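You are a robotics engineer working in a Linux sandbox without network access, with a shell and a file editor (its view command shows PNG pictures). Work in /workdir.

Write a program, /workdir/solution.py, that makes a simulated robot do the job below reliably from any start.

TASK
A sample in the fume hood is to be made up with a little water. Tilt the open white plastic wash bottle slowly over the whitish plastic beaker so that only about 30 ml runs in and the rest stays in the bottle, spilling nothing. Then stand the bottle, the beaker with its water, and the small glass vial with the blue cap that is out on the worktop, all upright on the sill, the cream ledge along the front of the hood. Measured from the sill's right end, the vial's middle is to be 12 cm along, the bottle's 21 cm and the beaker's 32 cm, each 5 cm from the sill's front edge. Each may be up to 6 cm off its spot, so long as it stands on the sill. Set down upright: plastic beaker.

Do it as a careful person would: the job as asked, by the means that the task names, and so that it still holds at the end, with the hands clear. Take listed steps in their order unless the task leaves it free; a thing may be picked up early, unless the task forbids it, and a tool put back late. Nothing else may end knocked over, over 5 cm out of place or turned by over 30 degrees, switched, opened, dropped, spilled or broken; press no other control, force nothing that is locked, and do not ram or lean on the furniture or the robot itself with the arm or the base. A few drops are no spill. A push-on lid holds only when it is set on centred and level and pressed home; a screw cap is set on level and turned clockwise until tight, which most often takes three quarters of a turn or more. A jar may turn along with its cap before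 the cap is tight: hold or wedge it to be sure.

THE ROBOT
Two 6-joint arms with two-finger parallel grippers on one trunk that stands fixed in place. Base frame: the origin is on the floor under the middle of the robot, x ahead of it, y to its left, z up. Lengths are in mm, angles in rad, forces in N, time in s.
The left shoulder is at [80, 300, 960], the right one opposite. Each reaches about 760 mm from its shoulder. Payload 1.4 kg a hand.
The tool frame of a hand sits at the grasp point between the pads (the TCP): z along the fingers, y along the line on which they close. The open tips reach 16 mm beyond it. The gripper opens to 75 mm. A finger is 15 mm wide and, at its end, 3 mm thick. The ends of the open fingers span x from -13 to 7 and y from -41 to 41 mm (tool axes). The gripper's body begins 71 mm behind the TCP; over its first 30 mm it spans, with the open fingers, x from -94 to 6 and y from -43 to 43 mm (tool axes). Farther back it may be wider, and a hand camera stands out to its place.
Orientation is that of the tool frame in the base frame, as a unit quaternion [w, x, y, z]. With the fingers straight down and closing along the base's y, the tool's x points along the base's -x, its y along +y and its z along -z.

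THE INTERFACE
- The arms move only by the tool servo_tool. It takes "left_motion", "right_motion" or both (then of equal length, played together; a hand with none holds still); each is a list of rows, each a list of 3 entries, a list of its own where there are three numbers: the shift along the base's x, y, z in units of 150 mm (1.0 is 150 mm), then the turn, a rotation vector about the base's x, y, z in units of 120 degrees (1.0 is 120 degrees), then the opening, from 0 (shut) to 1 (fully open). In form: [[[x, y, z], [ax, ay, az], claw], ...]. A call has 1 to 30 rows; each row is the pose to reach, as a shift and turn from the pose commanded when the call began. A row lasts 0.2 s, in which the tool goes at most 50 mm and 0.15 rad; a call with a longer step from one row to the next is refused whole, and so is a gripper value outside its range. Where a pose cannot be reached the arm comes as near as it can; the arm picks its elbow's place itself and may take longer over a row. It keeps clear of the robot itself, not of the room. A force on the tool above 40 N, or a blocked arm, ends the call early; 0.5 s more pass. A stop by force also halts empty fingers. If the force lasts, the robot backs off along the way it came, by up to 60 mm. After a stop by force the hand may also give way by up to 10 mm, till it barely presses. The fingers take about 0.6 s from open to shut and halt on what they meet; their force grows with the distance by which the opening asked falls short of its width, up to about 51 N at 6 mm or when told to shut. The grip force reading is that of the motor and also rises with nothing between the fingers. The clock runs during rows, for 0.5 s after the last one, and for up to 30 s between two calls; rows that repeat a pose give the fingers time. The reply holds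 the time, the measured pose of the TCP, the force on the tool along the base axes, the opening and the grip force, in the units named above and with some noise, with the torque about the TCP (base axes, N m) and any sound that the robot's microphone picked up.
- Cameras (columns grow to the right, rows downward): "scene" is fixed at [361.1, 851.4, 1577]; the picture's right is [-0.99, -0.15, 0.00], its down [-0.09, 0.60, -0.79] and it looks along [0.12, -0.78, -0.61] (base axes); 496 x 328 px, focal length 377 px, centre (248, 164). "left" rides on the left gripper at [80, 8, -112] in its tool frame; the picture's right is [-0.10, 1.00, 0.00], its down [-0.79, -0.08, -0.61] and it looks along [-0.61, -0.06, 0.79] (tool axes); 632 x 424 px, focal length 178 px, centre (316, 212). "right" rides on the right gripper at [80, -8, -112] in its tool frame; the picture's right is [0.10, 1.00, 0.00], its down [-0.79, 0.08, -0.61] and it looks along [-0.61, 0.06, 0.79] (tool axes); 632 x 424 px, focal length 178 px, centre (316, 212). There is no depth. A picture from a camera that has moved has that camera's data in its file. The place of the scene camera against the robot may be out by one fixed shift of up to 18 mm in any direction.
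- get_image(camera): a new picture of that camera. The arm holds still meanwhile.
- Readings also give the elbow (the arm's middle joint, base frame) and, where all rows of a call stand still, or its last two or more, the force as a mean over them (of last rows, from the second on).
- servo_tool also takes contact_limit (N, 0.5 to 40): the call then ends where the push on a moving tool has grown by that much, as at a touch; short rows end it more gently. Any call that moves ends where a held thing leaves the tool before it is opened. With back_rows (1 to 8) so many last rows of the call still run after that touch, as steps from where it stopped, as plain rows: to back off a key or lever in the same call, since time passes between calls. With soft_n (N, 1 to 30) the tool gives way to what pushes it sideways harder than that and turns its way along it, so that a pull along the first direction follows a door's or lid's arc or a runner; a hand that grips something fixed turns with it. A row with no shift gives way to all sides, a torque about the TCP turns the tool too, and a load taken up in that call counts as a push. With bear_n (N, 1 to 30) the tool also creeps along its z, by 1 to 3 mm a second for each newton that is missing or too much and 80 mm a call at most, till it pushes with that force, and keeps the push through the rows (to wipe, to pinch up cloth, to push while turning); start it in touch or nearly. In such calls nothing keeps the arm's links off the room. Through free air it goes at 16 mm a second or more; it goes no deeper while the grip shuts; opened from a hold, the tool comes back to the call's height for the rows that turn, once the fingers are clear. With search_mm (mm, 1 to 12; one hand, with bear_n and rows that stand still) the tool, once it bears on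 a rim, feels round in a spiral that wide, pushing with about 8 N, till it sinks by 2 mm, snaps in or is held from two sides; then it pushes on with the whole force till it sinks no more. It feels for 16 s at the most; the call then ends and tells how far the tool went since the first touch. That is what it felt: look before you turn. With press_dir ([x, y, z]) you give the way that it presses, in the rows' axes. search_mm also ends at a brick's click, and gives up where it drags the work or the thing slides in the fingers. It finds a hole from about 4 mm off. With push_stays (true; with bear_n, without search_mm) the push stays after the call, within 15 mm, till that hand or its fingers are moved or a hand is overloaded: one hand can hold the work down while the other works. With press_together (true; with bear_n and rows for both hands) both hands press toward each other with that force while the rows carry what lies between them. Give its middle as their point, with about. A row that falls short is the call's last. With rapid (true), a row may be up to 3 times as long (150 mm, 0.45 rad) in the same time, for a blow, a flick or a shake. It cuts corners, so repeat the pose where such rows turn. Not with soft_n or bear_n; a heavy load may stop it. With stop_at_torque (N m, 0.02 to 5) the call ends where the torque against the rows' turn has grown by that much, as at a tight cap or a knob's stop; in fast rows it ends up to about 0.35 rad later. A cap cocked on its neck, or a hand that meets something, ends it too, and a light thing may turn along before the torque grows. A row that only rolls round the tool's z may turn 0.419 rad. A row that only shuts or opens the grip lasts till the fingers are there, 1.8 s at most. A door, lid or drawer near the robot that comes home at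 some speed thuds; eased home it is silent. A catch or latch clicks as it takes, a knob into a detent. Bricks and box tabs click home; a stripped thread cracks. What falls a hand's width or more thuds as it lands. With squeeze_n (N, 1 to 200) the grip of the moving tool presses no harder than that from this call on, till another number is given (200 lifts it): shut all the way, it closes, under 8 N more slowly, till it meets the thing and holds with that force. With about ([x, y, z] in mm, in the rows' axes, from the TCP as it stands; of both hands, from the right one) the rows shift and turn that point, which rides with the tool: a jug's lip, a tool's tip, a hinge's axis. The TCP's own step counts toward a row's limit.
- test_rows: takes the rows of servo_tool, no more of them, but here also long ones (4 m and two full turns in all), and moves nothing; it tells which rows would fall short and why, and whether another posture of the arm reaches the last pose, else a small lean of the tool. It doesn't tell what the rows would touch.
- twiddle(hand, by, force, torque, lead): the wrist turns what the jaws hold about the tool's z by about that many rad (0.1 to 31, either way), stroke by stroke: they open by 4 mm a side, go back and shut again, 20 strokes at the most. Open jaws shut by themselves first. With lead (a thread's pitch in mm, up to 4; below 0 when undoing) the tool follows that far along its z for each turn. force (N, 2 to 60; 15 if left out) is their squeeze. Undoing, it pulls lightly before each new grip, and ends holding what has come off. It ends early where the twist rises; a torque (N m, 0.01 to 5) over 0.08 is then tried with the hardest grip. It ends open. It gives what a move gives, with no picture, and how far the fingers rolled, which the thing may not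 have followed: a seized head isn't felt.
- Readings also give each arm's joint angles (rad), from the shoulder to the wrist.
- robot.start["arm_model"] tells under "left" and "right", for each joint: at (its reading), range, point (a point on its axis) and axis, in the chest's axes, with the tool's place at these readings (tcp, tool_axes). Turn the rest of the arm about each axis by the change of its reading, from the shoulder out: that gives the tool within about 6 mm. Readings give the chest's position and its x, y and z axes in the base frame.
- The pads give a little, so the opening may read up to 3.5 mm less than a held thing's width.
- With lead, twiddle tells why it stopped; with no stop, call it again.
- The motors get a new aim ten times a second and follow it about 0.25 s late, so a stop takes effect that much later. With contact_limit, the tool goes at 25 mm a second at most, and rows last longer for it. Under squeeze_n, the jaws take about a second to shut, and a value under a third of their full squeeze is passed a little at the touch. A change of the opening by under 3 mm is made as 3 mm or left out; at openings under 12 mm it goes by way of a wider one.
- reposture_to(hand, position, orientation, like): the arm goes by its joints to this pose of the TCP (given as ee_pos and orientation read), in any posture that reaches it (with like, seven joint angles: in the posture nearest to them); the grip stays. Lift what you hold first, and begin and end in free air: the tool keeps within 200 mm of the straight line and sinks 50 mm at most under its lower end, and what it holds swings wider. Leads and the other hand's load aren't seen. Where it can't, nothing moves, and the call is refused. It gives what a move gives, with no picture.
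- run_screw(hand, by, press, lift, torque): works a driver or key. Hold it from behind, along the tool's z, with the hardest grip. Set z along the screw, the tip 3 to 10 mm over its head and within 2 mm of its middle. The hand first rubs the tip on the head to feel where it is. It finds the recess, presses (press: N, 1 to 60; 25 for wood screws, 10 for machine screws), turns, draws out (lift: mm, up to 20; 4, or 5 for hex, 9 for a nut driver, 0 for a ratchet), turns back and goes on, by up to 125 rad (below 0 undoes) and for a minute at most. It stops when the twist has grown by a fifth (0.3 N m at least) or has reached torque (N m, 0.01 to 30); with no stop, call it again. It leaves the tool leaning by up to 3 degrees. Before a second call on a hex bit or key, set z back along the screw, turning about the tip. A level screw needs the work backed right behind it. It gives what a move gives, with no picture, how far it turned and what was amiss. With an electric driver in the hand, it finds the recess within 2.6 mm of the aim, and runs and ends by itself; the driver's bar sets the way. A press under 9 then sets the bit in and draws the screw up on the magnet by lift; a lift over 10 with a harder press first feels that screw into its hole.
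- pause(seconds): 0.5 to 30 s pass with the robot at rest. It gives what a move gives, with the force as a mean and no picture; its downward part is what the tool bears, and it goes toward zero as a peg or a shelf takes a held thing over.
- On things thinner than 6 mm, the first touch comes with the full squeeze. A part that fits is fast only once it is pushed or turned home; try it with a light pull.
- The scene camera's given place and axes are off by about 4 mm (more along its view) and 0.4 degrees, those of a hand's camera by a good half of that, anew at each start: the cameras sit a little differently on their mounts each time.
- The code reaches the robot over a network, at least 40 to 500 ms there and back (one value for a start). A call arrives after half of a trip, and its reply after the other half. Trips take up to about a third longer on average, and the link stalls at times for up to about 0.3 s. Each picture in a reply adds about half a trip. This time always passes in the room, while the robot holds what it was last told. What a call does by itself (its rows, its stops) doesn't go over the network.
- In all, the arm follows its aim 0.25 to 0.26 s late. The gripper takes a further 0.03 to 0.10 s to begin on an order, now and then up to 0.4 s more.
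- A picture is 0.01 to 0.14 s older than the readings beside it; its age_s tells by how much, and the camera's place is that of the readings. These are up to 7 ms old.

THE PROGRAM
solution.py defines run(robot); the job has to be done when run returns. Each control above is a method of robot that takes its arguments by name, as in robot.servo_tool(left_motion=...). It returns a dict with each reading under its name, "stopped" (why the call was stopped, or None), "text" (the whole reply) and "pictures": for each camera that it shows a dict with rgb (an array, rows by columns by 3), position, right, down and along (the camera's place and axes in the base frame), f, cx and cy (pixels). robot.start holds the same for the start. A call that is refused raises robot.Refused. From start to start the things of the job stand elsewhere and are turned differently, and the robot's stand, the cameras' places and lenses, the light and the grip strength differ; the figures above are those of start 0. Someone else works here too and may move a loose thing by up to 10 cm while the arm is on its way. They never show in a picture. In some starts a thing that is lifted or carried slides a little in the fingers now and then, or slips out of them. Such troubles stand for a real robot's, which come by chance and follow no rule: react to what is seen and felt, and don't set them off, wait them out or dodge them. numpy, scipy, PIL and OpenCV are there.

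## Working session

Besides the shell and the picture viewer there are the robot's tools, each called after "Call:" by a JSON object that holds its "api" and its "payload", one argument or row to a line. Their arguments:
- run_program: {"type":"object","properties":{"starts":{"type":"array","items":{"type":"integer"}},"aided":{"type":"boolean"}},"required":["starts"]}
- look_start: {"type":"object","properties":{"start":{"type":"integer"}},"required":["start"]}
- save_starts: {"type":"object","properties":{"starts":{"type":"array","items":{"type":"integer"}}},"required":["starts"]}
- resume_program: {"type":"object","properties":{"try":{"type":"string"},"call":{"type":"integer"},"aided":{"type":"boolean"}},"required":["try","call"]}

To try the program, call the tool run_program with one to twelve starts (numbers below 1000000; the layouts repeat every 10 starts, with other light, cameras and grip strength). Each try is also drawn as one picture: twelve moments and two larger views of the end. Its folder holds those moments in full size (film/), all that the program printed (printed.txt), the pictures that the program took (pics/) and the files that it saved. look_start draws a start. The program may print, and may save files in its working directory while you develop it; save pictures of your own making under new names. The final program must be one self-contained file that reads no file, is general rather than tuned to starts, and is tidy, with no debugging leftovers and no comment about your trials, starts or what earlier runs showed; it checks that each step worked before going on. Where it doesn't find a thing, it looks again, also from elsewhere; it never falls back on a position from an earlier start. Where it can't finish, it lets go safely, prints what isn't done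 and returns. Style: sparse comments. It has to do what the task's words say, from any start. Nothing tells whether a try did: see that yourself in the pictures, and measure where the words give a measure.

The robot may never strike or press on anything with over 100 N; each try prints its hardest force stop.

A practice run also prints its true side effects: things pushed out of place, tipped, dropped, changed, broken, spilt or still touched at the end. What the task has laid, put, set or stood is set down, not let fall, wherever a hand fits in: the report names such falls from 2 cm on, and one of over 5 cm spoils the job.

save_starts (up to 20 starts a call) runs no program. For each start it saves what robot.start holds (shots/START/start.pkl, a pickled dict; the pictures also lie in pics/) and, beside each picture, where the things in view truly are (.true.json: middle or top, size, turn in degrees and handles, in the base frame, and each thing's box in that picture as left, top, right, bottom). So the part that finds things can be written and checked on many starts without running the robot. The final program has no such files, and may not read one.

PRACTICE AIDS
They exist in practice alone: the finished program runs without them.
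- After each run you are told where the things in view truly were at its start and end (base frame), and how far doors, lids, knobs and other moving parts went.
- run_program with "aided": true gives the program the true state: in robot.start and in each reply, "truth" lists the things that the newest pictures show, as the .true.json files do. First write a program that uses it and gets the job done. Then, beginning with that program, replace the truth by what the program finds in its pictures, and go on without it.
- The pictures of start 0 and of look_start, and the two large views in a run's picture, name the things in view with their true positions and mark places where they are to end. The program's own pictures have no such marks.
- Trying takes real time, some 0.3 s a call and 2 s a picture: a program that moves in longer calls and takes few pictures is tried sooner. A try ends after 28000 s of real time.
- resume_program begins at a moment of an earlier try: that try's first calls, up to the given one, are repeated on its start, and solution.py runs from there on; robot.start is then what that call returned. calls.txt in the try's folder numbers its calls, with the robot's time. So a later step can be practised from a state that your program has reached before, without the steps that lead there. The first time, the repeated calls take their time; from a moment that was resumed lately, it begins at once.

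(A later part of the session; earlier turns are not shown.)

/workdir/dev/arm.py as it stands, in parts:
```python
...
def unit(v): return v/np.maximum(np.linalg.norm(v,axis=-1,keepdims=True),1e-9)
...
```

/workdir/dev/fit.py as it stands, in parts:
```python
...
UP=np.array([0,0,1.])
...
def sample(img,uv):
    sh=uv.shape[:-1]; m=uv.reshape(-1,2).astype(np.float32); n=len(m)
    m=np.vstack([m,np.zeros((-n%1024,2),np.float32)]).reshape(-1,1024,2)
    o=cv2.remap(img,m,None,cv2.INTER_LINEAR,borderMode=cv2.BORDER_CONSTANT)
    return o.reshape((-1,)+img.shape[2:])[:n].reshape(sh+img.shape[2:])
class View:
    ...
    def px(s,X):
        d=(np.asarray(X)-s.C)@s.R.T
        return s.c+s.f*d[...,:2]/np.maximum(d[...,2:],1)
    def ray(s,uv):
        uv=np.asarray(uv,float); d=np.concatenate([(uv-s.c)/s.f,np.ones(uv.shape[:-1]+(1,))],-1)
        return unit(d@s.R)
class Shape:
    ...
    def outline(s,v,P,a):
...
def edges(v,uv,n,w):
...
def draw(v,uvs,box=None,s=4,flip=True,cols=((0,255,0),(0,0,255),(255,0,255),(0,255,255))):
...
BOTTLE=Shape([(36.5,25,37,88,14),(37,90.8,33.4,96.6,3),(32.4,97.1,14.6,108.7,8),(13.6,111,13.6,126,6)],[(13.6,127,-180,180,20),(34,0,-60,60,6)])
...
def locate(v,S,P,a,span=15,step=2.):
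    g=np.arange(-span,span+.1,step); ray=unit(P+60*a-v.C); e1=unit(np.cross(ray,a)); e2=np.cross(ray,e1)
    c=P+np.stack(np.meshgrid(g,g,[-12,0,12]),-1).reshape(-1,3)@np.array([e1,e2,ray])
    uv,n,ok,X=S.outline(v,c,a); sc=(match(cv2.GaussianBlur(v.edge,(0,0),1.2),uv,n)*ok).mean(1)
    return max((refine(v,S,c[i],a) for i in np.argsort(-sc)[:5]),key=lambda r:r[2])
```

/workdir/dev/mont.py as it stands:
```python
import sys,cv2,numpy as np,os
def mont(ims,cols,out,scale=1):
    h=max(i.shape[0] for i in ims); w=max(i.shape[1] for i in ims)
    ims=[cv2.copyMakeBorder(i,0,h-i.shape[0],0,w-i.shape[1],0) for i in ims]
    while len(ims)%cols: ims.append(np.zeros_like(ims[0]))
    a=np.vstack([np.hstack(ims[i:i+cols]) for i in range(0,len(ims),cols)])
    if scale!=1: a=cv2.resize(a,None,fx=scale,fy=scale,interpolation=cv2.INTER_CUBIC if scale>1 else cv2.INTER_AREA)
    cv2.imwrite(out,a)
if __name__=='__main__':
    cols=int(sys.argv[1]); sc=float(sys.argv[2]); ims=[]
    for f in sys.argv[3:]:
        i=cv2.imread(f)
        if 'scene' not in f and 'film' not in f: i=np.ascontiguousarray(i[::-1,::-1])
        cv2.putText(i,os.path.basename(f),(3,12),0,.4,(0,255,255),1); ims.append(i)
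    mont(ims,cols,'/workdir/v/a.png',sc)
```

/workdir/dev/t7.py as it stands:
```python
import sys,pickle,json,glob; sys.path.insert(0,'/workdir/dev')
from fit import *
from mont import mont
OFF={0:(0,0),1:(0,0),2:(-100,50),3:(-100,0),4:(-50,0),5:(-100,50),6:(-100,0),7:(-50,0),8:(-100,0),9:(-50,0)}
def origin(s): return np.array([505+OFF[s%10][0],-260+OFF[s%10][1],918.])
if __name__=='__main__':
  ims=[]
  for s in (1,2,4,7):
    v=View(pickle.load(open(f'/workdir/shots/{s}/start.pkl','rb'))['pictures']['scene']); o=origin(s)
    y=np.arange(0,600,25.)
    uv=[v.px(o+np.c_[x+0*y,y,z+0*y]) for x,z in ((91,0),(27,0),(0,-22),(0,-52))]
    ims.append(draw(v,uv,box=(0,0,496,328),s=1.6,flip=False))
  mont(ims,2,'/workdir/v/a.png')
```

View /workdir/v/a.png

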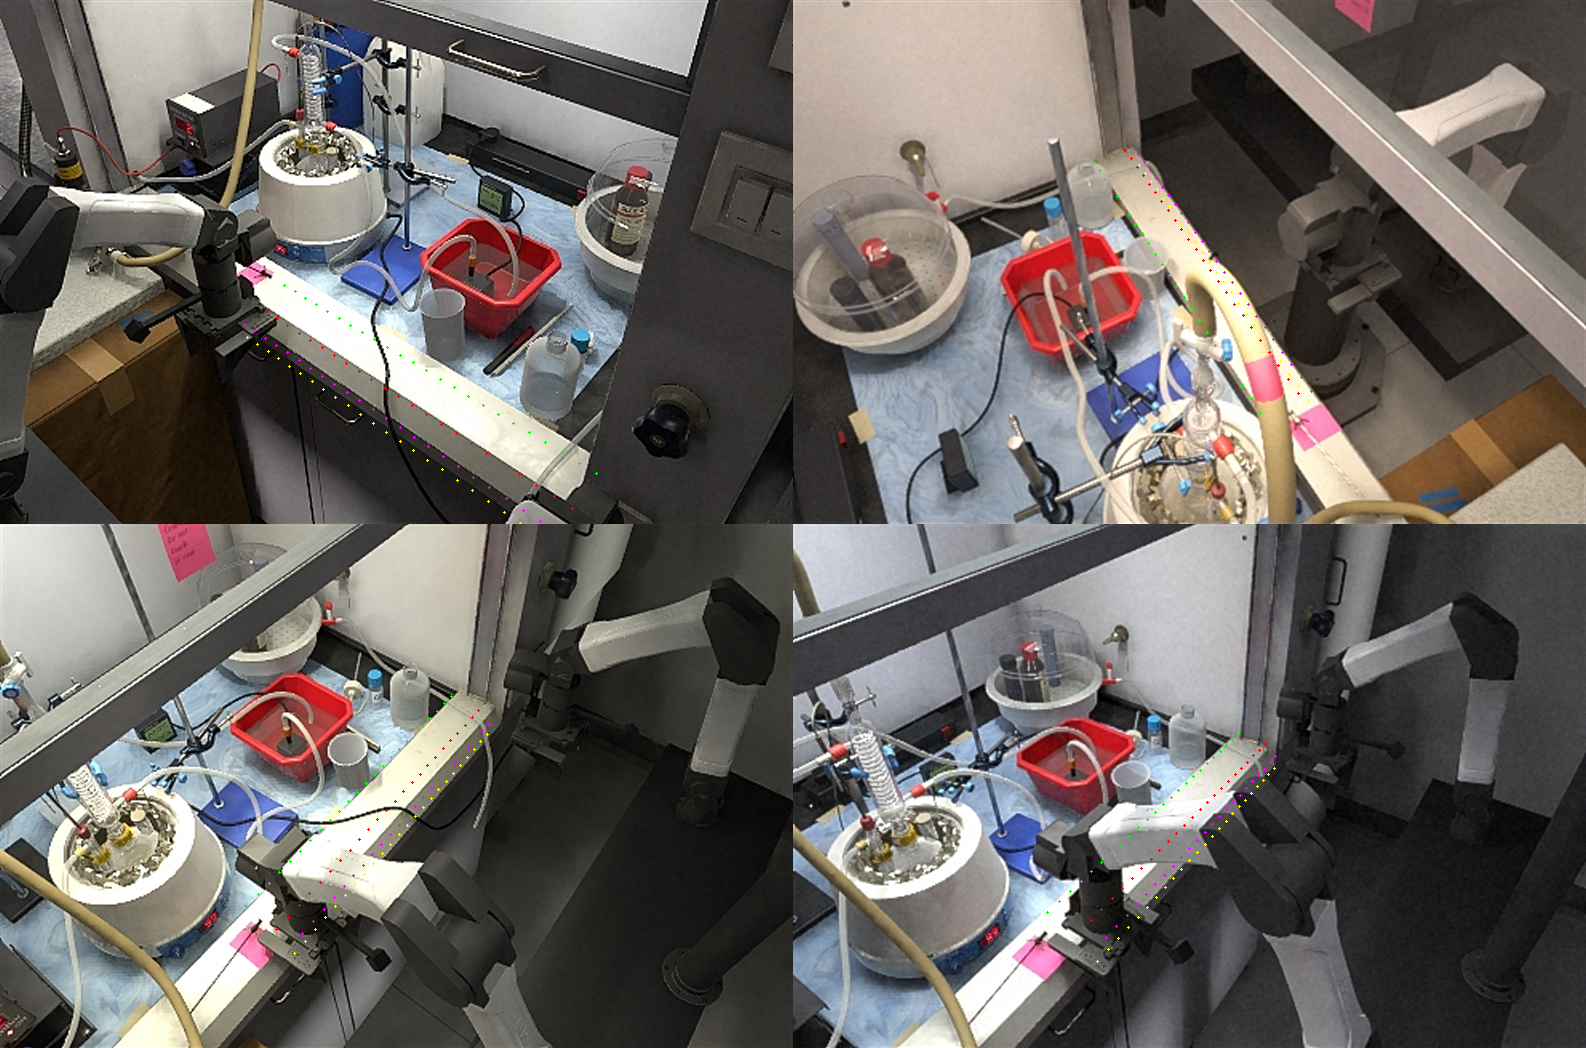

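```bash
cd /workdir; cat > dev/t8.py <<'EOF'
import sys,pickle,json,glob,copy; sys.path.insert(0,'/workdir/dev')
from t7 import *
log=pickle.load(open('/workdir/runs/005_start1/log.pkl','rb')); o=origin(1)
pts={3:((822,551),[[(1110,900),(1365,1000)],[(900,880),(1383,1057)],[(830,880),(1340,1100)],[(830,897),(1280,1100)]]),
4:((0,1102),[[(30,1645),(555,1408)],[(270,1652),(595,1417)],[(385,1652),(612,1430)],[(420,1652),(612,1452)]]),
5:((822,1102),[[(905,1648),(1455,1442)],[(1265,1652),(1505,1452)],[(1475,1652),(1550,1470)]])}
def moved(v,x,piv):
    w=copy.copy(v); R=Rot.from_rotvec(x[3:]).as_matrix(); w.C=piv+R@(v.C-piv)+x[:3]; w.R=v.R@R.T; return w
V={i:View(log[i]['pic']) for i in pts}
def sect(s): return [(91,0),(s[0],0),(s[1],s[2]),(s[1],s[3])]
def res(x):
    r=[]
    for k,(i,(t,ls)) in enumerate(pts.items()):
        xx=x[4+6*k:10+6*k]; w=moved(V[i],xx,V[i].C)
        for (a,b),l in zip(sect(x),ls):
            n=unit(np.cross([0,1,0],o+[a,0,b]-w.C))
            for p in l:
                uv=np.array([631,423])-((np.array(p)-t+.5)/1.3-.5); r.append(w.ray(uv)@n*178)
        r+=list(xx[:3]/8)+list(xx[3:]/.06)
    return np.array(r)
x=least_squares(res,np.r_[27,0,-22,-52,np.zeros(18)]).x
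np.set_printoptions(precision=3,suppress=True); print(x[:4],x[4:].reshape(3,6),res(x))
ims=[]
for k,i in enumerate(pts):
    w=moved(V[i],x[4+6*k:10+6*k],V[i].C); y=np.arange(0,600,15.)
    T={t['name']:t for t in log[i]['truth']}
    uv=[w.px(o+np.c_[a+0*y,y,z+0*y]) for a,z in sect(x)]+[BOTTLE.outline(w,np.array([652,-135,896.]),UP)[0]]
    ims.append(draw(w,uv,box=(0,0,632,424),s=1.3))
mont(ims,2,'/workdir/v/a.png')
EOF
python3 dev/t8.py
```

```text
[ 11.574 -46.959  37.651  12.7  ] [[-32.3    -0.      5.758  -0.158  -0.024  -0.073]
 [ 29.345  -0.    -13.097  -0.071   0.036  -0.127]
 [  5.199   0.     -1.787  -0.078   0.045  -0.144]] [-0.645  4.237  1.249 -4.018  0.003  0.707 -0.899 -0.582 -4.037 -0.
  0.72  -2.625 -0.397 -1.221 -2.083  0.288  1.434 -1.     0.153 -1.8
  0.606  1.431  3.668 -0.    -1.637 -1.181  0.595 -2.113 -0.688  0.285
  0.913 -0.8   -0.203 -0.04   0.65   0.    -0.223 -1.292  0.746 -2.397]
```

View /workdir/v/a.png

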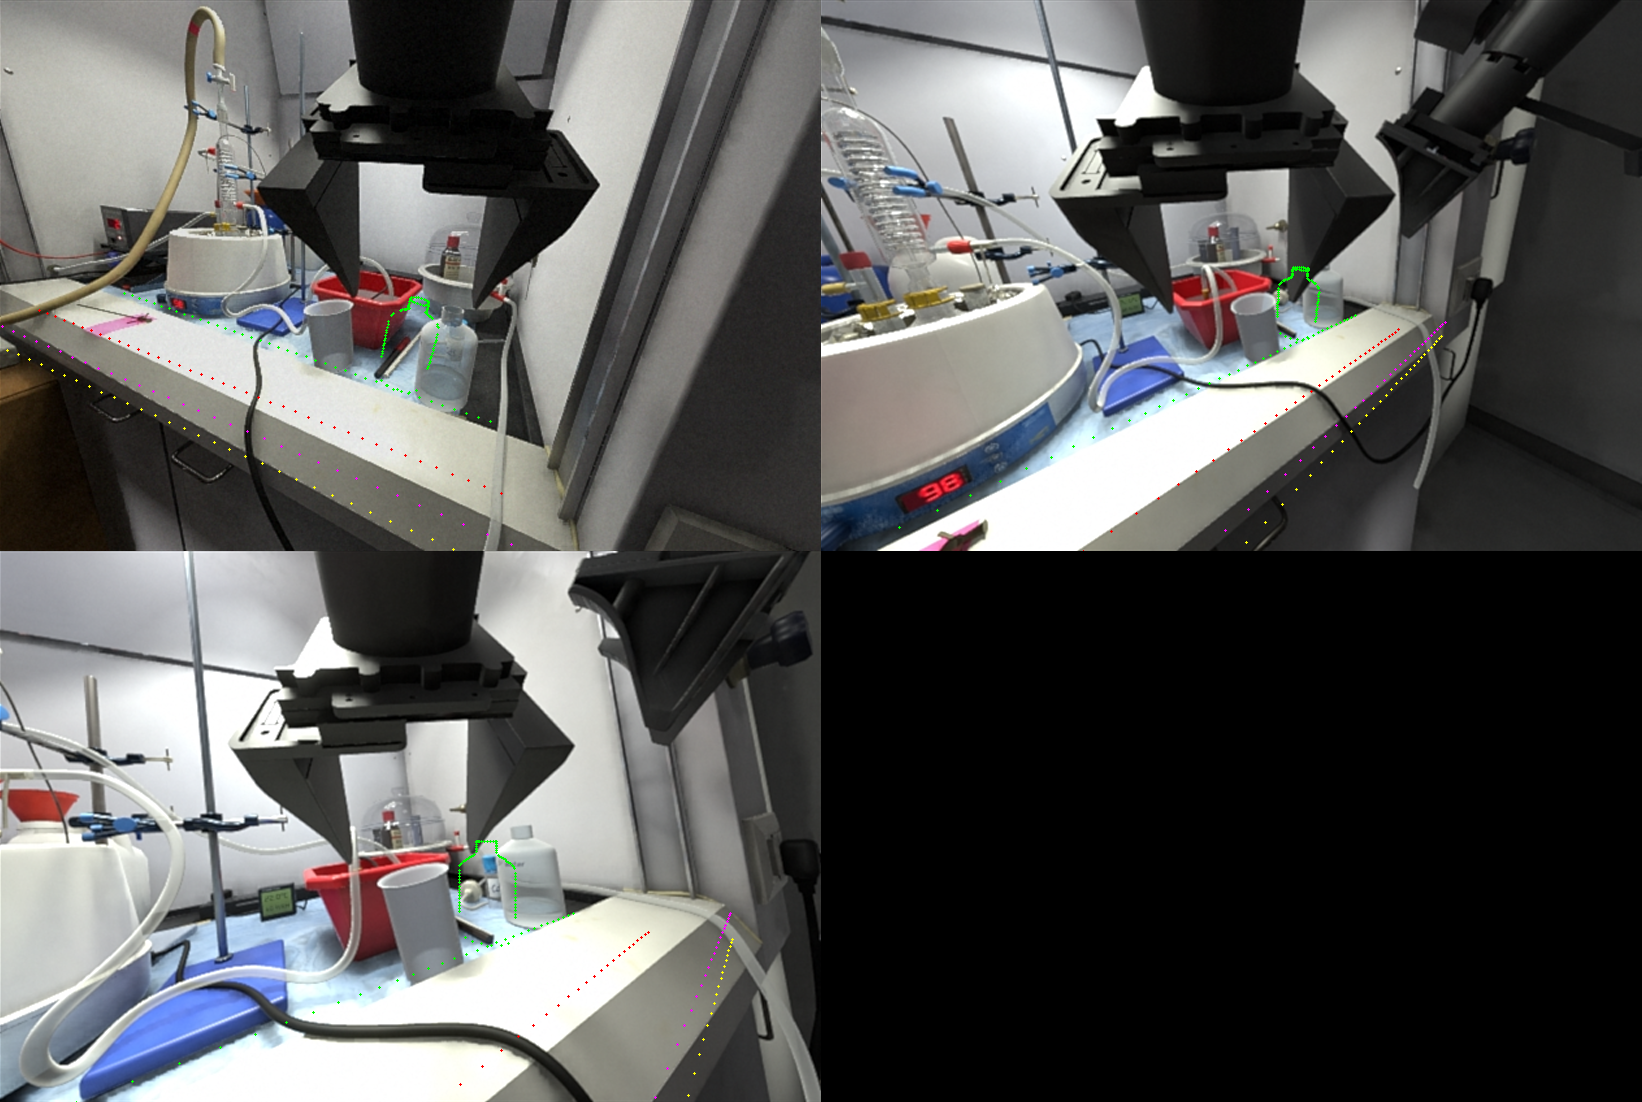

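```bash
cd /workdir; cat > dev/t9.py <<'EOF'
import sys,pickle; sys.path.insert(0,'/workdir/dev')
from t7 import *
np.set_printoptions(precision=3,suppress=True)
log=pickle.load(open('/workdir/runs/005_start1/log.pkl','rb')); o=origin(1)
lsd=cv2.createLineSegmentDetector()
ims=[]
for i in (0,3,4,5):
    v=View(log[i]['pic']); g=cv2.cvtColor(v.rgb,cv2.COLOR_RGB2GRAY)
    L=lsd.detect(g)[0].reshape(-1,2,2); L=L[np.linalg.norm(L[:,0]-L[:,1],axis=1)>45]
    im=cv2.resize(np.ascontiguousarray(v.rgb[::-1,::-1,::-1]),None,fx=1.3,fy=1.3)
    print('view',i,v.C)
    for k,l in enumerate(L):
        n=unit(np.cross(v.ray(l[0]),v.ray(l[1])))
        if abs(n[1])>.2: continue
        a,b=[tuple(int(u) for u in (np.array([631,423])-p)*1.3) for p in l]
        m=v.ray(l.mean(0))
        if m[2]>-.15: continue
        cv2.line(im,a,b,(0,0,255),1); cv2.putText(im,str(k),((a[0]+b[0])//2,(a[1]+b[1])//2),0,.45,(255,0,255),1)
        print(k,int(np.linalg.norm(l[0]-l[1])),n*np.sign(n[0]),'elev %.1f'%np.degrees(np.arctan2(-m[2],m[0])))
    ims.append(im)
mont(ims,2,'/workdir/v/a.png')
EOF
python3 dev/t9.py
```

```text
view 0 [ 160.3 -242.9 1098.5]
4 54 [0.028 0.18  0.983] elev 41.7
5 63 [0.021 0.168 0.986] elev 37.2
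7 129 [ 0.552 -0.059  0.832] elev 29.4
10 88 [ 0.552 -0.058  0.832] elev 32.4
11 156 [ 0.606 -0.071  0.793] elev 40.1
16 94 [ 0.468 -0.057  0.882] elev 26.8
23 149 [ 0.632 -0.065  0.772] elev 41.8
29 98 [ 0.47  -0.06   0.881] elev 24.2
31 79 [ 0.282 -0.056  0.958] elev 17.3
38 127 [ 0.597 -0.06   0.8  ] elev 32.8
42 90 [ 0.621 -0.06   0.782] elev 41.0
43 74 [ 0.296 -0.05   0.954] elev 18.1
44 74 [ 0.598 -0.056  0.8  ] elev 37.1
46 82 [ 0.598 -0.062  0.799] elev 35.6
55 50 [ 0.332 -0.056  0.942] elev 20.3
view 3 [ 372.9 -163.6 1130.8]
4 45 [ 0.686 -0.066  0.724] elev 43.7
11 198 [ 0.829 -0.066  0.556] elev 55.2
12 52 [ 0.687 -0.062  0.724] elev 41.8
15 49 [ 0.829 -0.064  0.556] elev 57.1
16 162 [ 0.829 -0.065  0.556] elev 50.5
17 199 [ 0.892 -0.064  0.448] elev 57.9
20 149 [ 0.892 -0.064  0.448] elev 62.1
36 82 [ 0.91  -0.064  0.409] elev 60.3
38 73 [ 0.91  -0.064  0.41 ] elev 62.5
48 62 [ 0.91  -0.065  0.41 ] elev 57.2
51 57 [ 0.726 -0.065  0.684] elev 49.3
52 95 [ 0.91  -0.064  0.41 ] elev 64.5
53 58 [ 0.706 -0.066  0.705] elev 47.7
view 4 [ 361.8  225.8 1121.3]
3 50 [0.229 0.037 0.973] elev 14.4
4 49 [0.664 0.044 0.747] elev 42.8
7 62 [0.171 0.148 0.974] elev 13.5
21 215 [0.81  0.038 0.585] elev 53.8
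22 87 [0.809 0.037 0.587] elev 51.5
27 126 [0.229 0.079 0.97 ] elev 15.7
32 64 [0.624 0.092 0.776] elev 38.5
33 54 [0.599 0.082 0.796] elev 36.8
37 45 [0.98  0.195 0.03 ] elev 63.6
39 69 [0.527 0.095 0.845] elev 34.6
41 57 [ 0.628 -0.096  0.772] elev 35.8
43 157 [0.878 0.036 0.478] elev 60.8
46 78 [0.878 0.036 0.477] elev 59.1
50 49 [ 0.621 -0.115  0.775] elev 34.7
51 45 [0.588 0.093 0.804] elev 36.1
56 75 [0.898 0.034 0.438] elev 63.5
64 51 [0.898 0.034 0.438] elev 62.9
view 5 [ 434.5  134.  1027.5]
18 57 [0.514 0.089 0.853] elev 32.6
25 158 [0.812 0.033 0.582] elev 51.7
26 51 [ 0.971  0.196 -0.135] elev 77.1
27 145 [0.471 0.074 0.879] elev 29.6
41 124 [0.921 0.026 0.389] elev 64.9
46 134 [0.46  0.076 0.884] elev 28.9
49 47 [ 0.98   0.197 -0.02 ] elev 73.4
62 94 [0.995 0.096 0.026] elev 71.9
73 64 [0.942 0.023 0.336] elev 68.6
```

View /workdir/v/a.png

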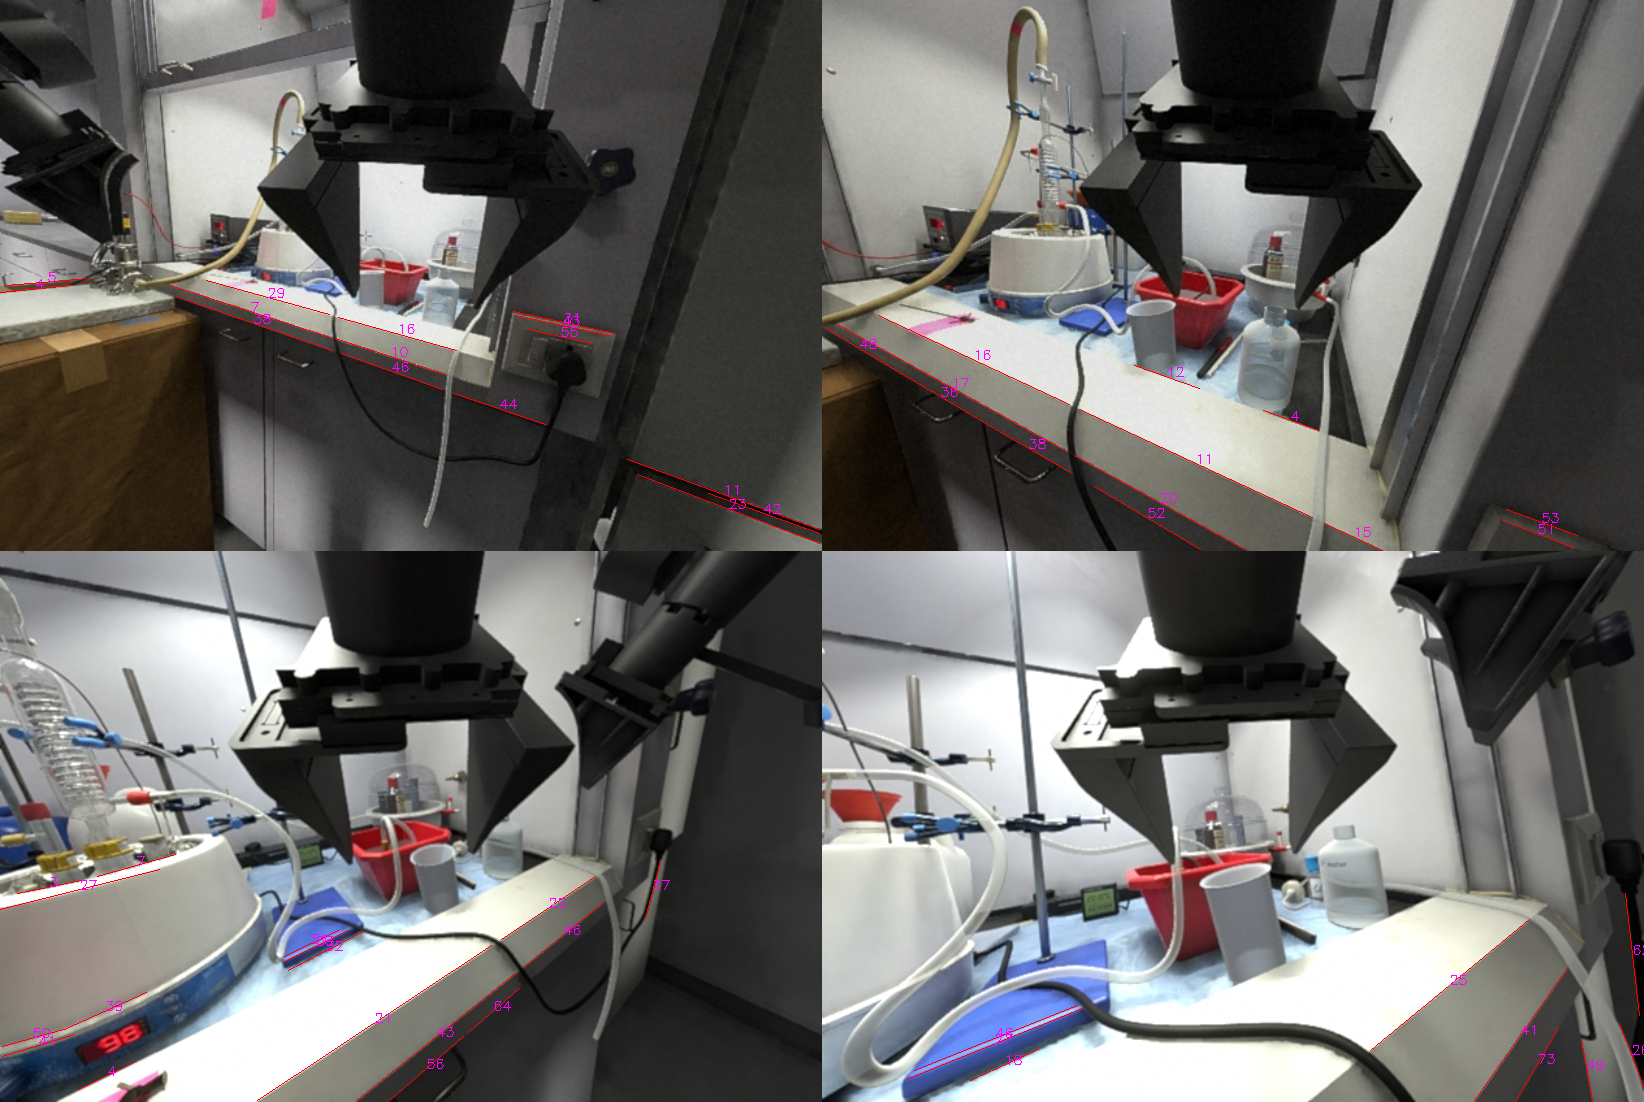

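```bash
cd /workdir; cat > dev/t8.py <<'EOF'
import sys,pickle,json,glob,copy; sys.path.insert(0,'/workdir/dev')
from t7 import *
np.set_printoptions(precision=3,suppress=True,linewidth=150)
log=pickle.load(open('/workdir/runs/005_start1/log.pkl','rb')); o=origin(1)
ids={0:[[],[16,29],[7,10],[38,46]],3:[[4,12],[11,16],[17,20],[36,38,52]],4:[[4],[21,22],[43,46],[56,64]],5:[[],[25],[41],[73]]}
def moved(v,x,piv):
    w=copy.copy(v); R=Rot.from_rotvec(x[3:]).as_matrix(); w.C=piv+R@(v.C-piv)+x[:3]; w.R=v.R@R.T; return w
V={i:View(log[i]['pic']) for i in ids}; lsd=cv2.createLineSegmentDetector(); LS={}; BP={}
B=np.array([652,-135,896.])
for i,v in V.items():
    L=lsd.detect(cv2.cvtColor(v.rgb,cv2.COLOR_RGB2GRAY))[0].reshape(-1,2,2); LS[i]=L[np.linalg.norm(L[:,0]-L[:,1],axis=1)>45]
    P,a,sc=locate(v,BOTTLE,B,UP,50,3); print(i,P,a,sc)
    uv,n,ok,X=BOTTLE.outline(v,P,a); off,wt=edges(v,uv,n,1.5); BP[i]=(uv+off[:,None]*n,n,wt*ok)
def sect(s): return s[:8].reshape(4,2)
def res(x):
    r=[x[1]*10,x[3]*10]
    for k,(i,ls) in enumerate(ids.items()):
        xx=x[8+6*k:14+6*k]; w=moved(V[i],xx,V[i].C)
        for (a,b),l in zip(sect(x),ls):
            n=unit(np.cross([0,1,0],o+[a,0,b]-w.C))
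            for j in l: r+=list(w.ray(LS[i][j])@n*178*4)
        q,n,wt=BP[i]; r+=list(((BOTTLE.outline(w,B,UP)[0]-q)*n).sum(1)*wt)
        r+=list(xx[:3]/8)+list(xx[3:]/.06)
    return np.array(r)
x=least_squares(res,np.r_[91,0,5,0,-10,-22,-10,-52,np.zeros(24)],loss='soft_l1',x_scale='jac').x
print(sect(x),x[8:].reshape(-1,6),np.std(res(x)))
ims=[]
for k,i in enumerate(ids):
    w=moved(V[i],x[8+6*k:14+6*k],V[i].C); y=np.arange(0,600,15.)
    uv=[w.px(o+np.c_[a+0*y,y,z+0*y]) for a,z in sect(x)]+[BOTTLE.outline(w,B,UP)[0]]
    ims.append(draw(w,uv,box=(0,0,632,424),s=1.3))
mont(ims,2,'/workdir/v/a.png')
EOF
python3 dev/t8.py
```

```text
0 [ 688.279 -146.684  888.886] [0.138 0.024 0.99 ] 0.6313489199847662
3 [ 651.917 -140.21   896.423] [ 0.028 -0.027  0.999] 0.5618158598661538
4 [ 650.111 -136.516  908.061] [0.03  0.034 0.999] 0.35604009783740886
5 [ 651.984 -141.331  906.962] [0.022 0.029 0.999] 0.7766543515615109
[[ 92.195   0.   ]
 [  9.775  -0.006]
 [ -4.238 -41.212]
 [ -2.078 -73.983]] [[ 0.136 -3.382 38.037 -0.038  0.065  0.049]
 [-3.249 -2.712 -4.487 -0.035 -0.018  0.055]
 [ 2.731  2.797  0.704  0.038 -0.008 -0.019]
 [ 0.497  2.998 -1.903  0.045 -0.015 -0.008]] 0.4920722984777228
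```

View /workdir/v/a.png

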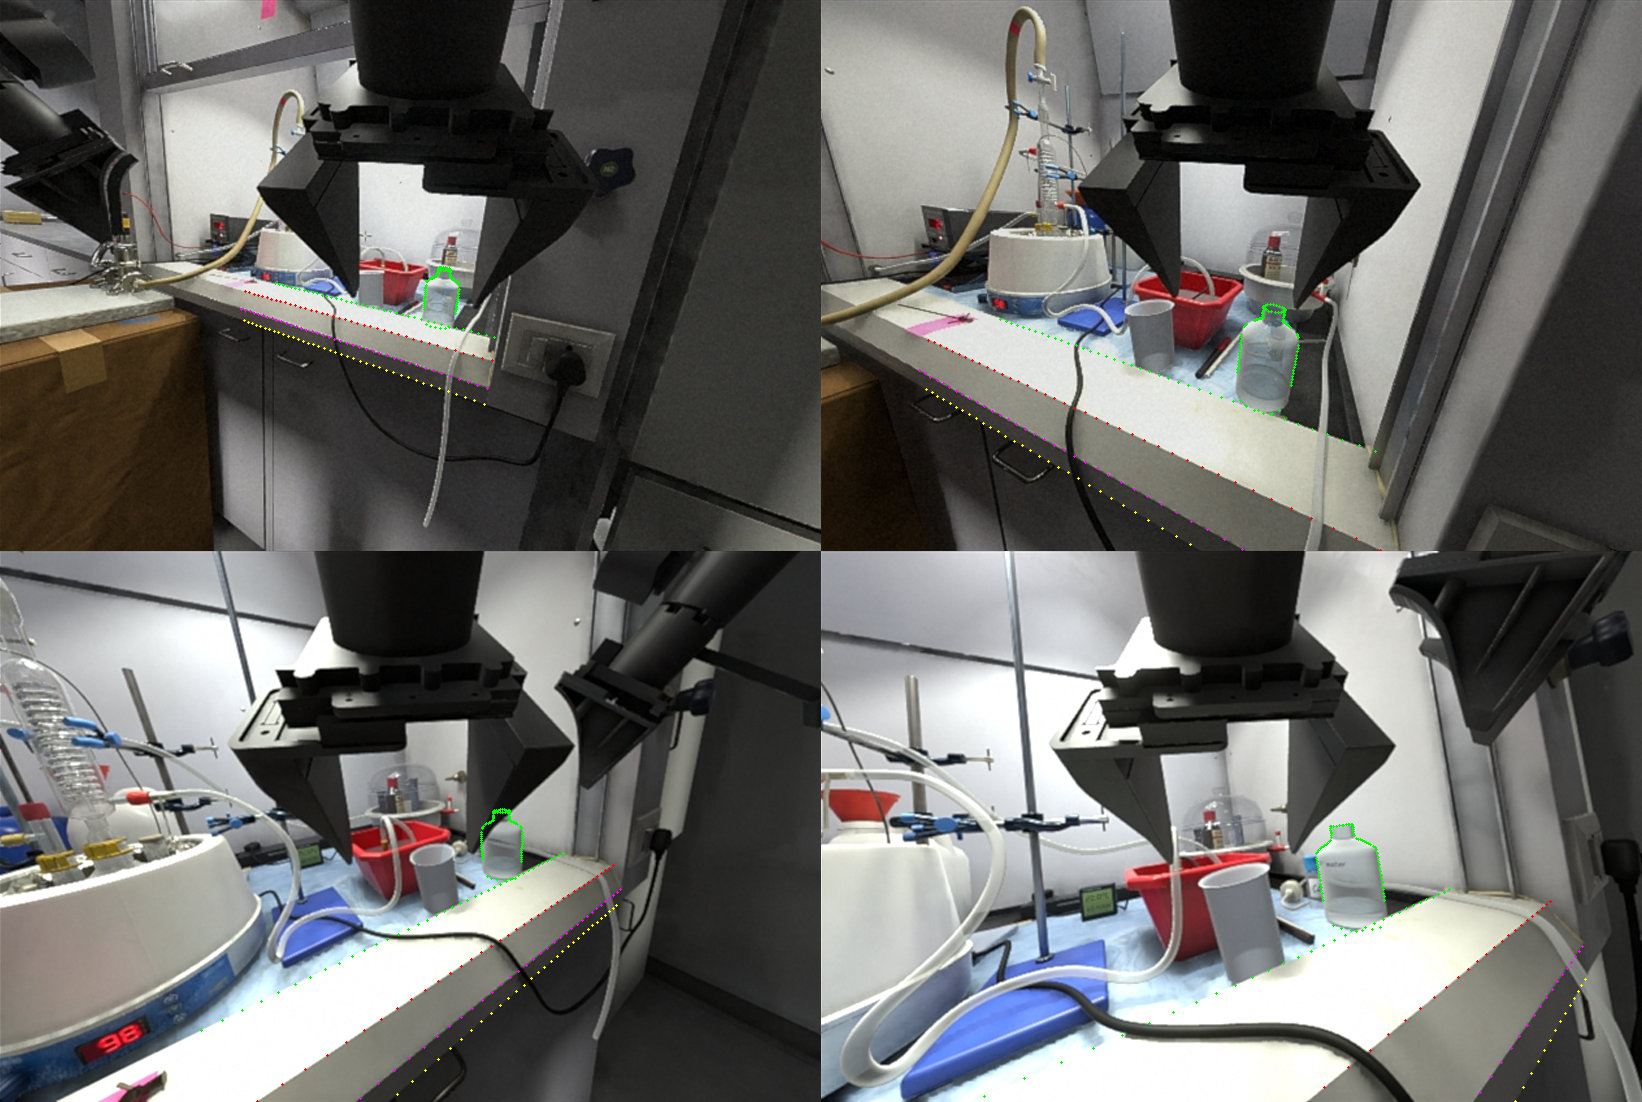

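```bash
cd /workdir; cat > dev/room.py <<'EOF'
from fit import *
import copy
def rot(v): return Rot.from_rotvec(v).as_matrix()
def rvec(R): return Rot.from_matrix(R).as_rotvec()
def hand_parts(width):
    y=width/2
    f=np.array([(6,y,17),(-9,y,17),(6,y+4,17),(-9,y+4,17),(6,y,-72),(-92,y,-72),(7,y+26,-60),(7,y+26,-72),(-92,y+26,-72),(-92,y+26,-60),(-92,y,-60)])
    b=np.array([(x,y,z) for x in(-94,8) for y in(-48,48) for z in(-62,-101)]); w=np.array([(x,y,z) for x in(-80,-8) for y in(-34,34) for z in(-101,-190)])
    return [f,f*[1,-1,1],b,w]
def hand_mask(v,p,R,width):
    m=np.ones(v.rgb.shape[:2],np.uint8)
    for h in hand_parts(width): cv2.fillConvexPoly(m,cv2.convexHull(v.px(p+h@R.T).astype(np.int32)),0)
    return cv2.erode(m,np.ones((7,7)))
def tool_of(v,hand):
    s=1 if hand=='right' else -1
    A=Rot.from_matrix(np.array([[.1*s,1,0],[-.79,.08*s,-.61],[-.61,.06*s,.79]])).as_matrix(); R=v.R.T@A
    return v.C-R@[80,-8*s,-112],R
def segments(v,mask):
    L=cv2.createLineSegmentDetector().detect(cv2.cvtColor(v.rgb,cv2.COLOR_RGB2GRAY))[0].reshape(-1,2,2)
    ln=np.linalg.norm(L[:,0]-L[:,1],axis=1); ok=(ln>18)&(sample(mask,L.mean(1))>0)
    r=v.ray(L[ok]); return r,ln[ok]
def square(r,ln,Q0,sig0=.06):
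    n=unit(np.cross(r[:,0],r[:,1])); m=unit(r.sum(1)); Q=Q0
    for sig in [s for s in (.06,.03,.015,.008,.004) if s<=sig0]:
        for _ in range(4):
            d=(n@Q)/np.sqrt(1.02-(m@Q)**2); k=np.abs(d).argmin(1); i=np.arange(len(k)); e=d[i,k]
            s2=sig**2+(.25/ln)**2; w=ln/60/s2/(1+e*e/s2)**2
            J=np.cross(Q.T[k],n)/np.sqrt(1.02-(m@Q)**2)[i,k,None]
            H=J.T@(w[:,None]*J)+np.eye(3)/.04**2
            Q=rot(-np.linalg.solve(H,J.T@(w*e)+rvec(Q@Q0.T)/.04**2))@Q
    return Q,(ln/(1+e*e/s2)).sum(),np.degrees(np.sqrt(np.diag(np.linalg.inv(H))))
EOF
cat > dev/t10.py <<'EOF'
import sys,pickle; sys.path.insert(0,'/workdir/dev')
from t7 import origin
from room import *
from mont import mont
np.set_printoptions(precision=1,suppress=True,linewidth=170)
ims=[]
for s in range(1,11):
    log=pickle.load(open(f'/workdir/runs/005_start{s}/log.pkl','rb')); out=[]
    for e in sorted(log,key=lambda e:e['cam']):
        if e['cam']=='scene': continue
        v=View(e['pic']); p,R=tool_of(v,e['cam']); m=hand_mask(v,p,R,75); r,ln=segments(v,m)
        Q,sc,sd=square(r,ln,np.eye(3)); out.append('%s%s %s%d'%(e['cam'][0],e['tag'][0],np.degrees(rvec(Q)),sc/100))
        if s==1 and e['tag'] in('mid',): 
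            im=v.rgb[...,::-1].copy(); im[m==0]//=2; im[m==0,2]+=60; ims.append(np.ascontiguousarray(im[::-1,::-1]))
    print(s,*out)
mont(ims,2,'/workdir/v/a.png')
EOF
python3 dev/t10.py
```

```text
1 lf [-2.2  0.7  0.8]33 lm [-2.3  0.6  1. ]21 ln [-2.6  0.7  0.5]26 rf [ 2.4  1.2 -2.6]36 rm [ 2.3  0.8 -2.9]43 rn [ 2.8 -0.1 -2.3]22 ro [ 2.7  1.  -2.3]19
2 lf [ 0.3 -0.8 -0.4]30 lm [ 0.  -0.9 -0.5]24 ln [-0.2 -1.  -0.2]25 rf [-0.8 -0.   1.4]37 rm [-0.6 -0.1  1.5]39 rn [-1.  -0.2  0.8]23 ro [-0.6 -0.3  1.3]15
3 lf [ 1.   0.6 -0.6]35 lm [ 0.9  0.  -0.4]26 ln [ 0.9 -0.1  0.1]27 rf [-3.   2.1  0.1]34 rm [-3.   1.8  0.2]39 rn [-2.4  2.3 -0.8]22 ro [-2.7  1.6 -0.1]13
4 lf [ 1.7 -1.3 -2. ]34 lm [ 1.1 -1.5 -2.1]24 ln [ 1.3 -1.6 -1.4]23 rf [ 3.1 -0.3 -1.8]41 rm [ 3.  -0.6 -2.2]43 rn [ 3.3 -1.  -1.2]27 ro [ 3.3 -0.3 -1.5]18
5 lf [-0.1 -0.7  1.4]34 lm [-0.5 -0.9  1.5]25 ln [-1.6 -1.   1.6]28 rf [-0.2  0.4 -0.4]34 rm [-0.   0.2 -0.4]42 rn [ 0.1  0.1 -0.9]24 ro [ 0.1  0.2 -0.7]14
6 lf [0.6 5.1 0.4]16 lm [3.7 4.1 1.7]22 ln [3.2 3.7 2.3]23 rf [ 0.6  1.4 -0.6]31 rm [ 0.6  1.2 -0.8]43 rn [ 1.   1.1 -0.6]24 ro [ 0.8  1.2 -0.5]17
7 lf [ 0.4  3.3 -1.4]28 lm [ 1.2  3.1 -1.5]22 ln [ 1.9  2.8 -1.2]22 rf [ 0.9 -2.3 -2.2]37 rm [ 0.7 -2.6 -2.5]41 rn [ 2.4 -0.7 -1.7]22 ro [ 1.3 -2.3 -2.4]15
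8 lf [ 2.8  0.7 -1.3]36 lm [ 2.7 -0.1 -1.3]28 ln [ 2.6 -0.3 -0.3]26 rf [ 2.2  0.6 -1.7]32 rm [ 2.2  0.4 -1.9]44 rn [ 2.8  0.1 -1.2]27 ro [ 0.2  1.  -1.8]10
9 lf [-1.6  3.4 -0.9]30 lm [-0.7  3.4 -0.7]22 ln [ 0.1  3.2 -1.1]25 rf [-2.  -2.3  4.8]39 rm [-1.8 -2.4  4.6]43 rn [-3.3 -2.1  2.9]15 ro [-2.5 -0.5  1.9]4
10 lf [-2.2  3.4 -0.3]28 lm [-1.8  3.3 -0.2]22 ln [-1.3  3.2 -0.7]24 rf [-1.3 -0.3  1.8]41 rm [-1.2 -0.4  1.7]42 rn [-1.8 -0.7  0.9]17 ro [-1.2 -0.6  1.7]11
```

View /workdir/v/a.png

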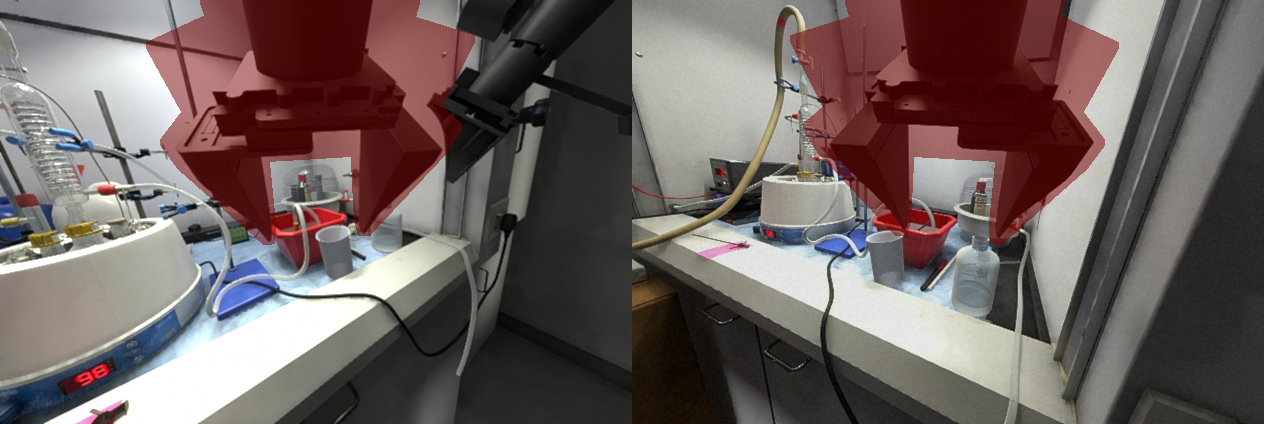

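```bash
cd /workdir; cat > dev/t11.py <<'EOF'
import sys,pickle; sys.path.insert(0,'/workdir/dev')
from t7 import origin,OFF
from room import *
np.set_printoptions(precision=1,suppress=True,linewidth=170)
S=np.array([[92,0],[10,0],[-4,-38],[-2,-70.]])
D=[]
for s in range(1,11):
    log=pickle.load(open(f'/workdir/runs/005_start{s}/log.pkl','rb')); o=origin(s); Qs={}
    for e in sorted(log,key=lambda e:e['tag']!='mid'):
        if e['cam']=='scene': continue
        v=View(e['pic']); p,R=tool_of(v,e['cam']); m=hand_mask(v,p,R,75); r,ln=segments(v,m)
        Q,sc,sd=square(r,ln,Qs.get(e['cam'],np.eye(3)),.06 if e['cam'] not in Qs else .03); Qs.setdefault(e['cam'],Q)
        w=copy.copy(v); w.R=v.R@Q; w.C=p+(v.C-p)@Q
        rr=r@Q; n=unit(np.cross(rr[:,0],rr[:,1])); mid=unit(rr.sum(1)); ok=np.abs(n[:,1])<.004+.5/ln
        dep=np.arctan2(-mid[ok,2],mid[ok,0]); l=ln[ok]*np.sqrt(1-mid[ok,1]**2)
        B=np.array([652,-135,896.]) if s==1 else np.array([648+OFF[s%10][0],-154+OFF[s%10][1],896.])
        P,a,bs=locate(w,BOTTLE,B,UP,15,3)
        uv,nn,ok,X=BOTTLE.outline(w,P,a); off,wt=edges(w,uv,nn,1.5); ok&=(sample(m,uv)>0)&(X[:,2]-P[2]>30)
        D.append(dict(s=s,tag=e['cam'][0]+e['tag'],w=w,dep=dep,l=l,o=o,B=B,q=uv+off[:,None]*nn,n=nn,wt=wt*ok*(bs>.5),bs=bs,P=P,a=a,rgb=e['pic']['rgb']))
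for d in D: d['w'].img=d['w'].J=d['w'].edge=None
pickle.dump(D,open('/workdir/v/D.pkl','wb'))
EOF
time python3 dev/t11.py; cat > dev/t12.py <<'EOF'
import sys,pickle; sys.path.insert(0,'/workdir/dev')
from room import *
from scipy.sparse import lil_matrix
np.set_printoptions(precision=1,suppress=True,linewidth=170)
D=pickle.load(open('/workdir/v/D.pkl','rb'))
S=np.array([[92,0],[10,0],[-4,-38],[-2,-70.]])
def ang(C,S): return np.arctan2(C[...,1,None]-S[:,1],S[:,0]-C[...,0,None])
for it in range(3):
    g=np.stack(np.meshgrid(np.arange(-25,26.),np.arange(-25,26.)),-1).reshape(-1,2)
    for d in D:
        C=(d['w'].C-d['o'])[[0,2]]+g; e=ang(C,S)[:,:,None]-d['dep']
        sg=[.012,.007,.004][it]
        sc=np.sqrt((d['l']*np.exp(-.5*(e/sg)**2)).sum(2)).sum(1)-(g**2).sum(1)/100; i=sc.argmax()
        d['as']=[(a,b) for a,b in zip(*np.nonzero(np.abs(e[i])<2*sg))]; d['x']=g[i]
    def one(d,S,x):
        w=copy.copy(d['w']); Q=rot([0,x[3]/1000,0]); w.C=w.C+x[:3]; w.R=w.R@Q.T
        A=ang((w.C-d['o'])[[0,2]],S)
        r=[(A[a]-d['dep'][b]-x[3]/1000)*178*np.sqrt(d['l'][b]/5) for a,b in d['as']]
        r=np.r_[r,((BOTTLE.outline(w,d['B'],UP)[0]-d['q'])*d['n']).sum(1)*d['wt']]
        return np.r_[np.sign(r)*np.sqrt(np.log1p(r*r)),x[:3]/7,x[3]/4]
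    def mk(x): return np.array([[x[0],0],[x[1],0],x[2:4],x[4:6]])
    def res(x): return np.concatenate([one(d,mk(x),x[6+4*k:10+4*k]) for k,d in enumerate(D)])
    x0=np.r_[S[0,0],S[1,0],S[2],S[3],np.concatenate([[d['x'][0],0,d['x'][1],0] for d in D])]
    ns=[len(one(d,S,np.zeros(4))) for d in D]; sp=lil_matrix((sum(ns),len(x0))); sp[:,:6]=1; c=0
    for k,n in enumerate(ns): sp[c:c+n,6+4*k:10+4*k]=1; c+=n
    x=least_squares(res,x0,jac_sparsity=sp,max_nfev=25,x_scale='jac').x; S=mk(x); print(S.ravel())
for s in range(1,11): print(s,*['%s %s%s'%(d['tag'][:2],x[6+4*k:10+4*k].round().astype(int),''.join(sorted({str(a) for a,b in d['as']}))) for k,d in enumerate(D) if d['s']==s])
EOF
time python3 dev/t12.py
```

```text
[ 91.2   0.    9.2   0.   -8.1 -34.9  -8.3 -61.6]
[ 91.2   0.    9.2   0.   -8.1 -34.9  -8.3 -61.6]
[ 91.2   0.    9.2   0.   -8.1 -34.8  -8.4 -61.4]
1 rm [-5  4 -4 -1]0123 lm [ 2  0 -3  1]0123 rf [ 5  6 -4  3]0123 lf [ 6  0 -1  0]0123 ln [-1  3 -2  3]0123 rn [-3  3 -2  4]012 ro [-4  2 -3  1]0123
2 rm [-7  0 -1 -3]0123 lm [ 3 -3 -6  0]0123 rf [-2  2 -2  1]0123 lf [ 6  0 -6  1]0123 ln [ 3  2 -5  2]0123 rn [-7  2 -1  3]01 ro [-9 -1  0  0]0123
3 rm [-3  7  4 -3]0123 lm [ 0 -3 -1 -2]0123 rf [2 8 4 2]0123 lf [ 4 -6  0  0]0123 ln [0 0 0 2]0123 rn [-6  3 11  0]01 ro [-5  5  8  0]0123
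4 rm [-1 -1 -6 -1]0123 lm [-1 -1 -6  0]0123 rf [ 13   1 -10   4]0123 lf [ 5  0 -6  2]0123 ln [-1  2 -6  3]0123 rn [ 1  0 -6  5]012 ro [-1 -2 -6  0]0123
5 rm [-3  3 -1 -3]0123 lm [ 4  0 -6 -2]0123 rf [ 2  5 -2  0]0123 lf [ 9  0 -8  2]0123 ln [ 5  7 -6  2]0123 rn [-3  3  1  3]012 ro [-6  5  1 -1]0123
6 rm [-7  0  0 -2]0123 lm [-12  -7  13   0]0123 rf [-2  1  0  2]0123 lf [-7 -7 15  0]0123 ln [-17  -2  16   1]0123 rn [-7  1  0  2]01 ro [-9 -1  1  0]0123
7 rm [  5   0 -12   0]0123 lm [-3 -9  8 -1]0123 rf [ 16   1 -14   5]123 lf [4 0 8 1]0123 ln [-7 -6 13  1]0123 rn [  8  -2 -10   3]012 ro [  5  -5 -10   0]0123
8 rm [-1 -2 -3 -1]0123 lm [-7 -1  0 -1]0123 rf [ 5 -1 -3  2]0123 lf [-1 -8 -1  2]0123 ln [-8  3  1  2]0123 rn [ 0  0 -1  4]012 ro [-1 -2 -2 -1]0123
9 rm [-4  0 -8 -1]0123 lm [-1 -4  1 -1]0123 rf [  8   0 -11   4]0123 lf [ 7  0 -1  3]0123 ln [-3 -2  5  2]0123 rn [ -1   1 -10   3]01 ro [-7  0 -8 -1]0123
10 rm [ 0  0 -3 -2]0123 lm [-3 -3  4  0]0123 rf [13  3 -6  4]0123 lf [5 0 3 1]0123 ln [-7  0  6  3]0123 rn [ 2  0 -2  3]01 ro [ 0 -2 -2 -1]012
real	0m27.430s
user	0m26.467s
sys	0m1.194s

real	0m15.117s
user	0m15.042s
sys	0m0.260s
```

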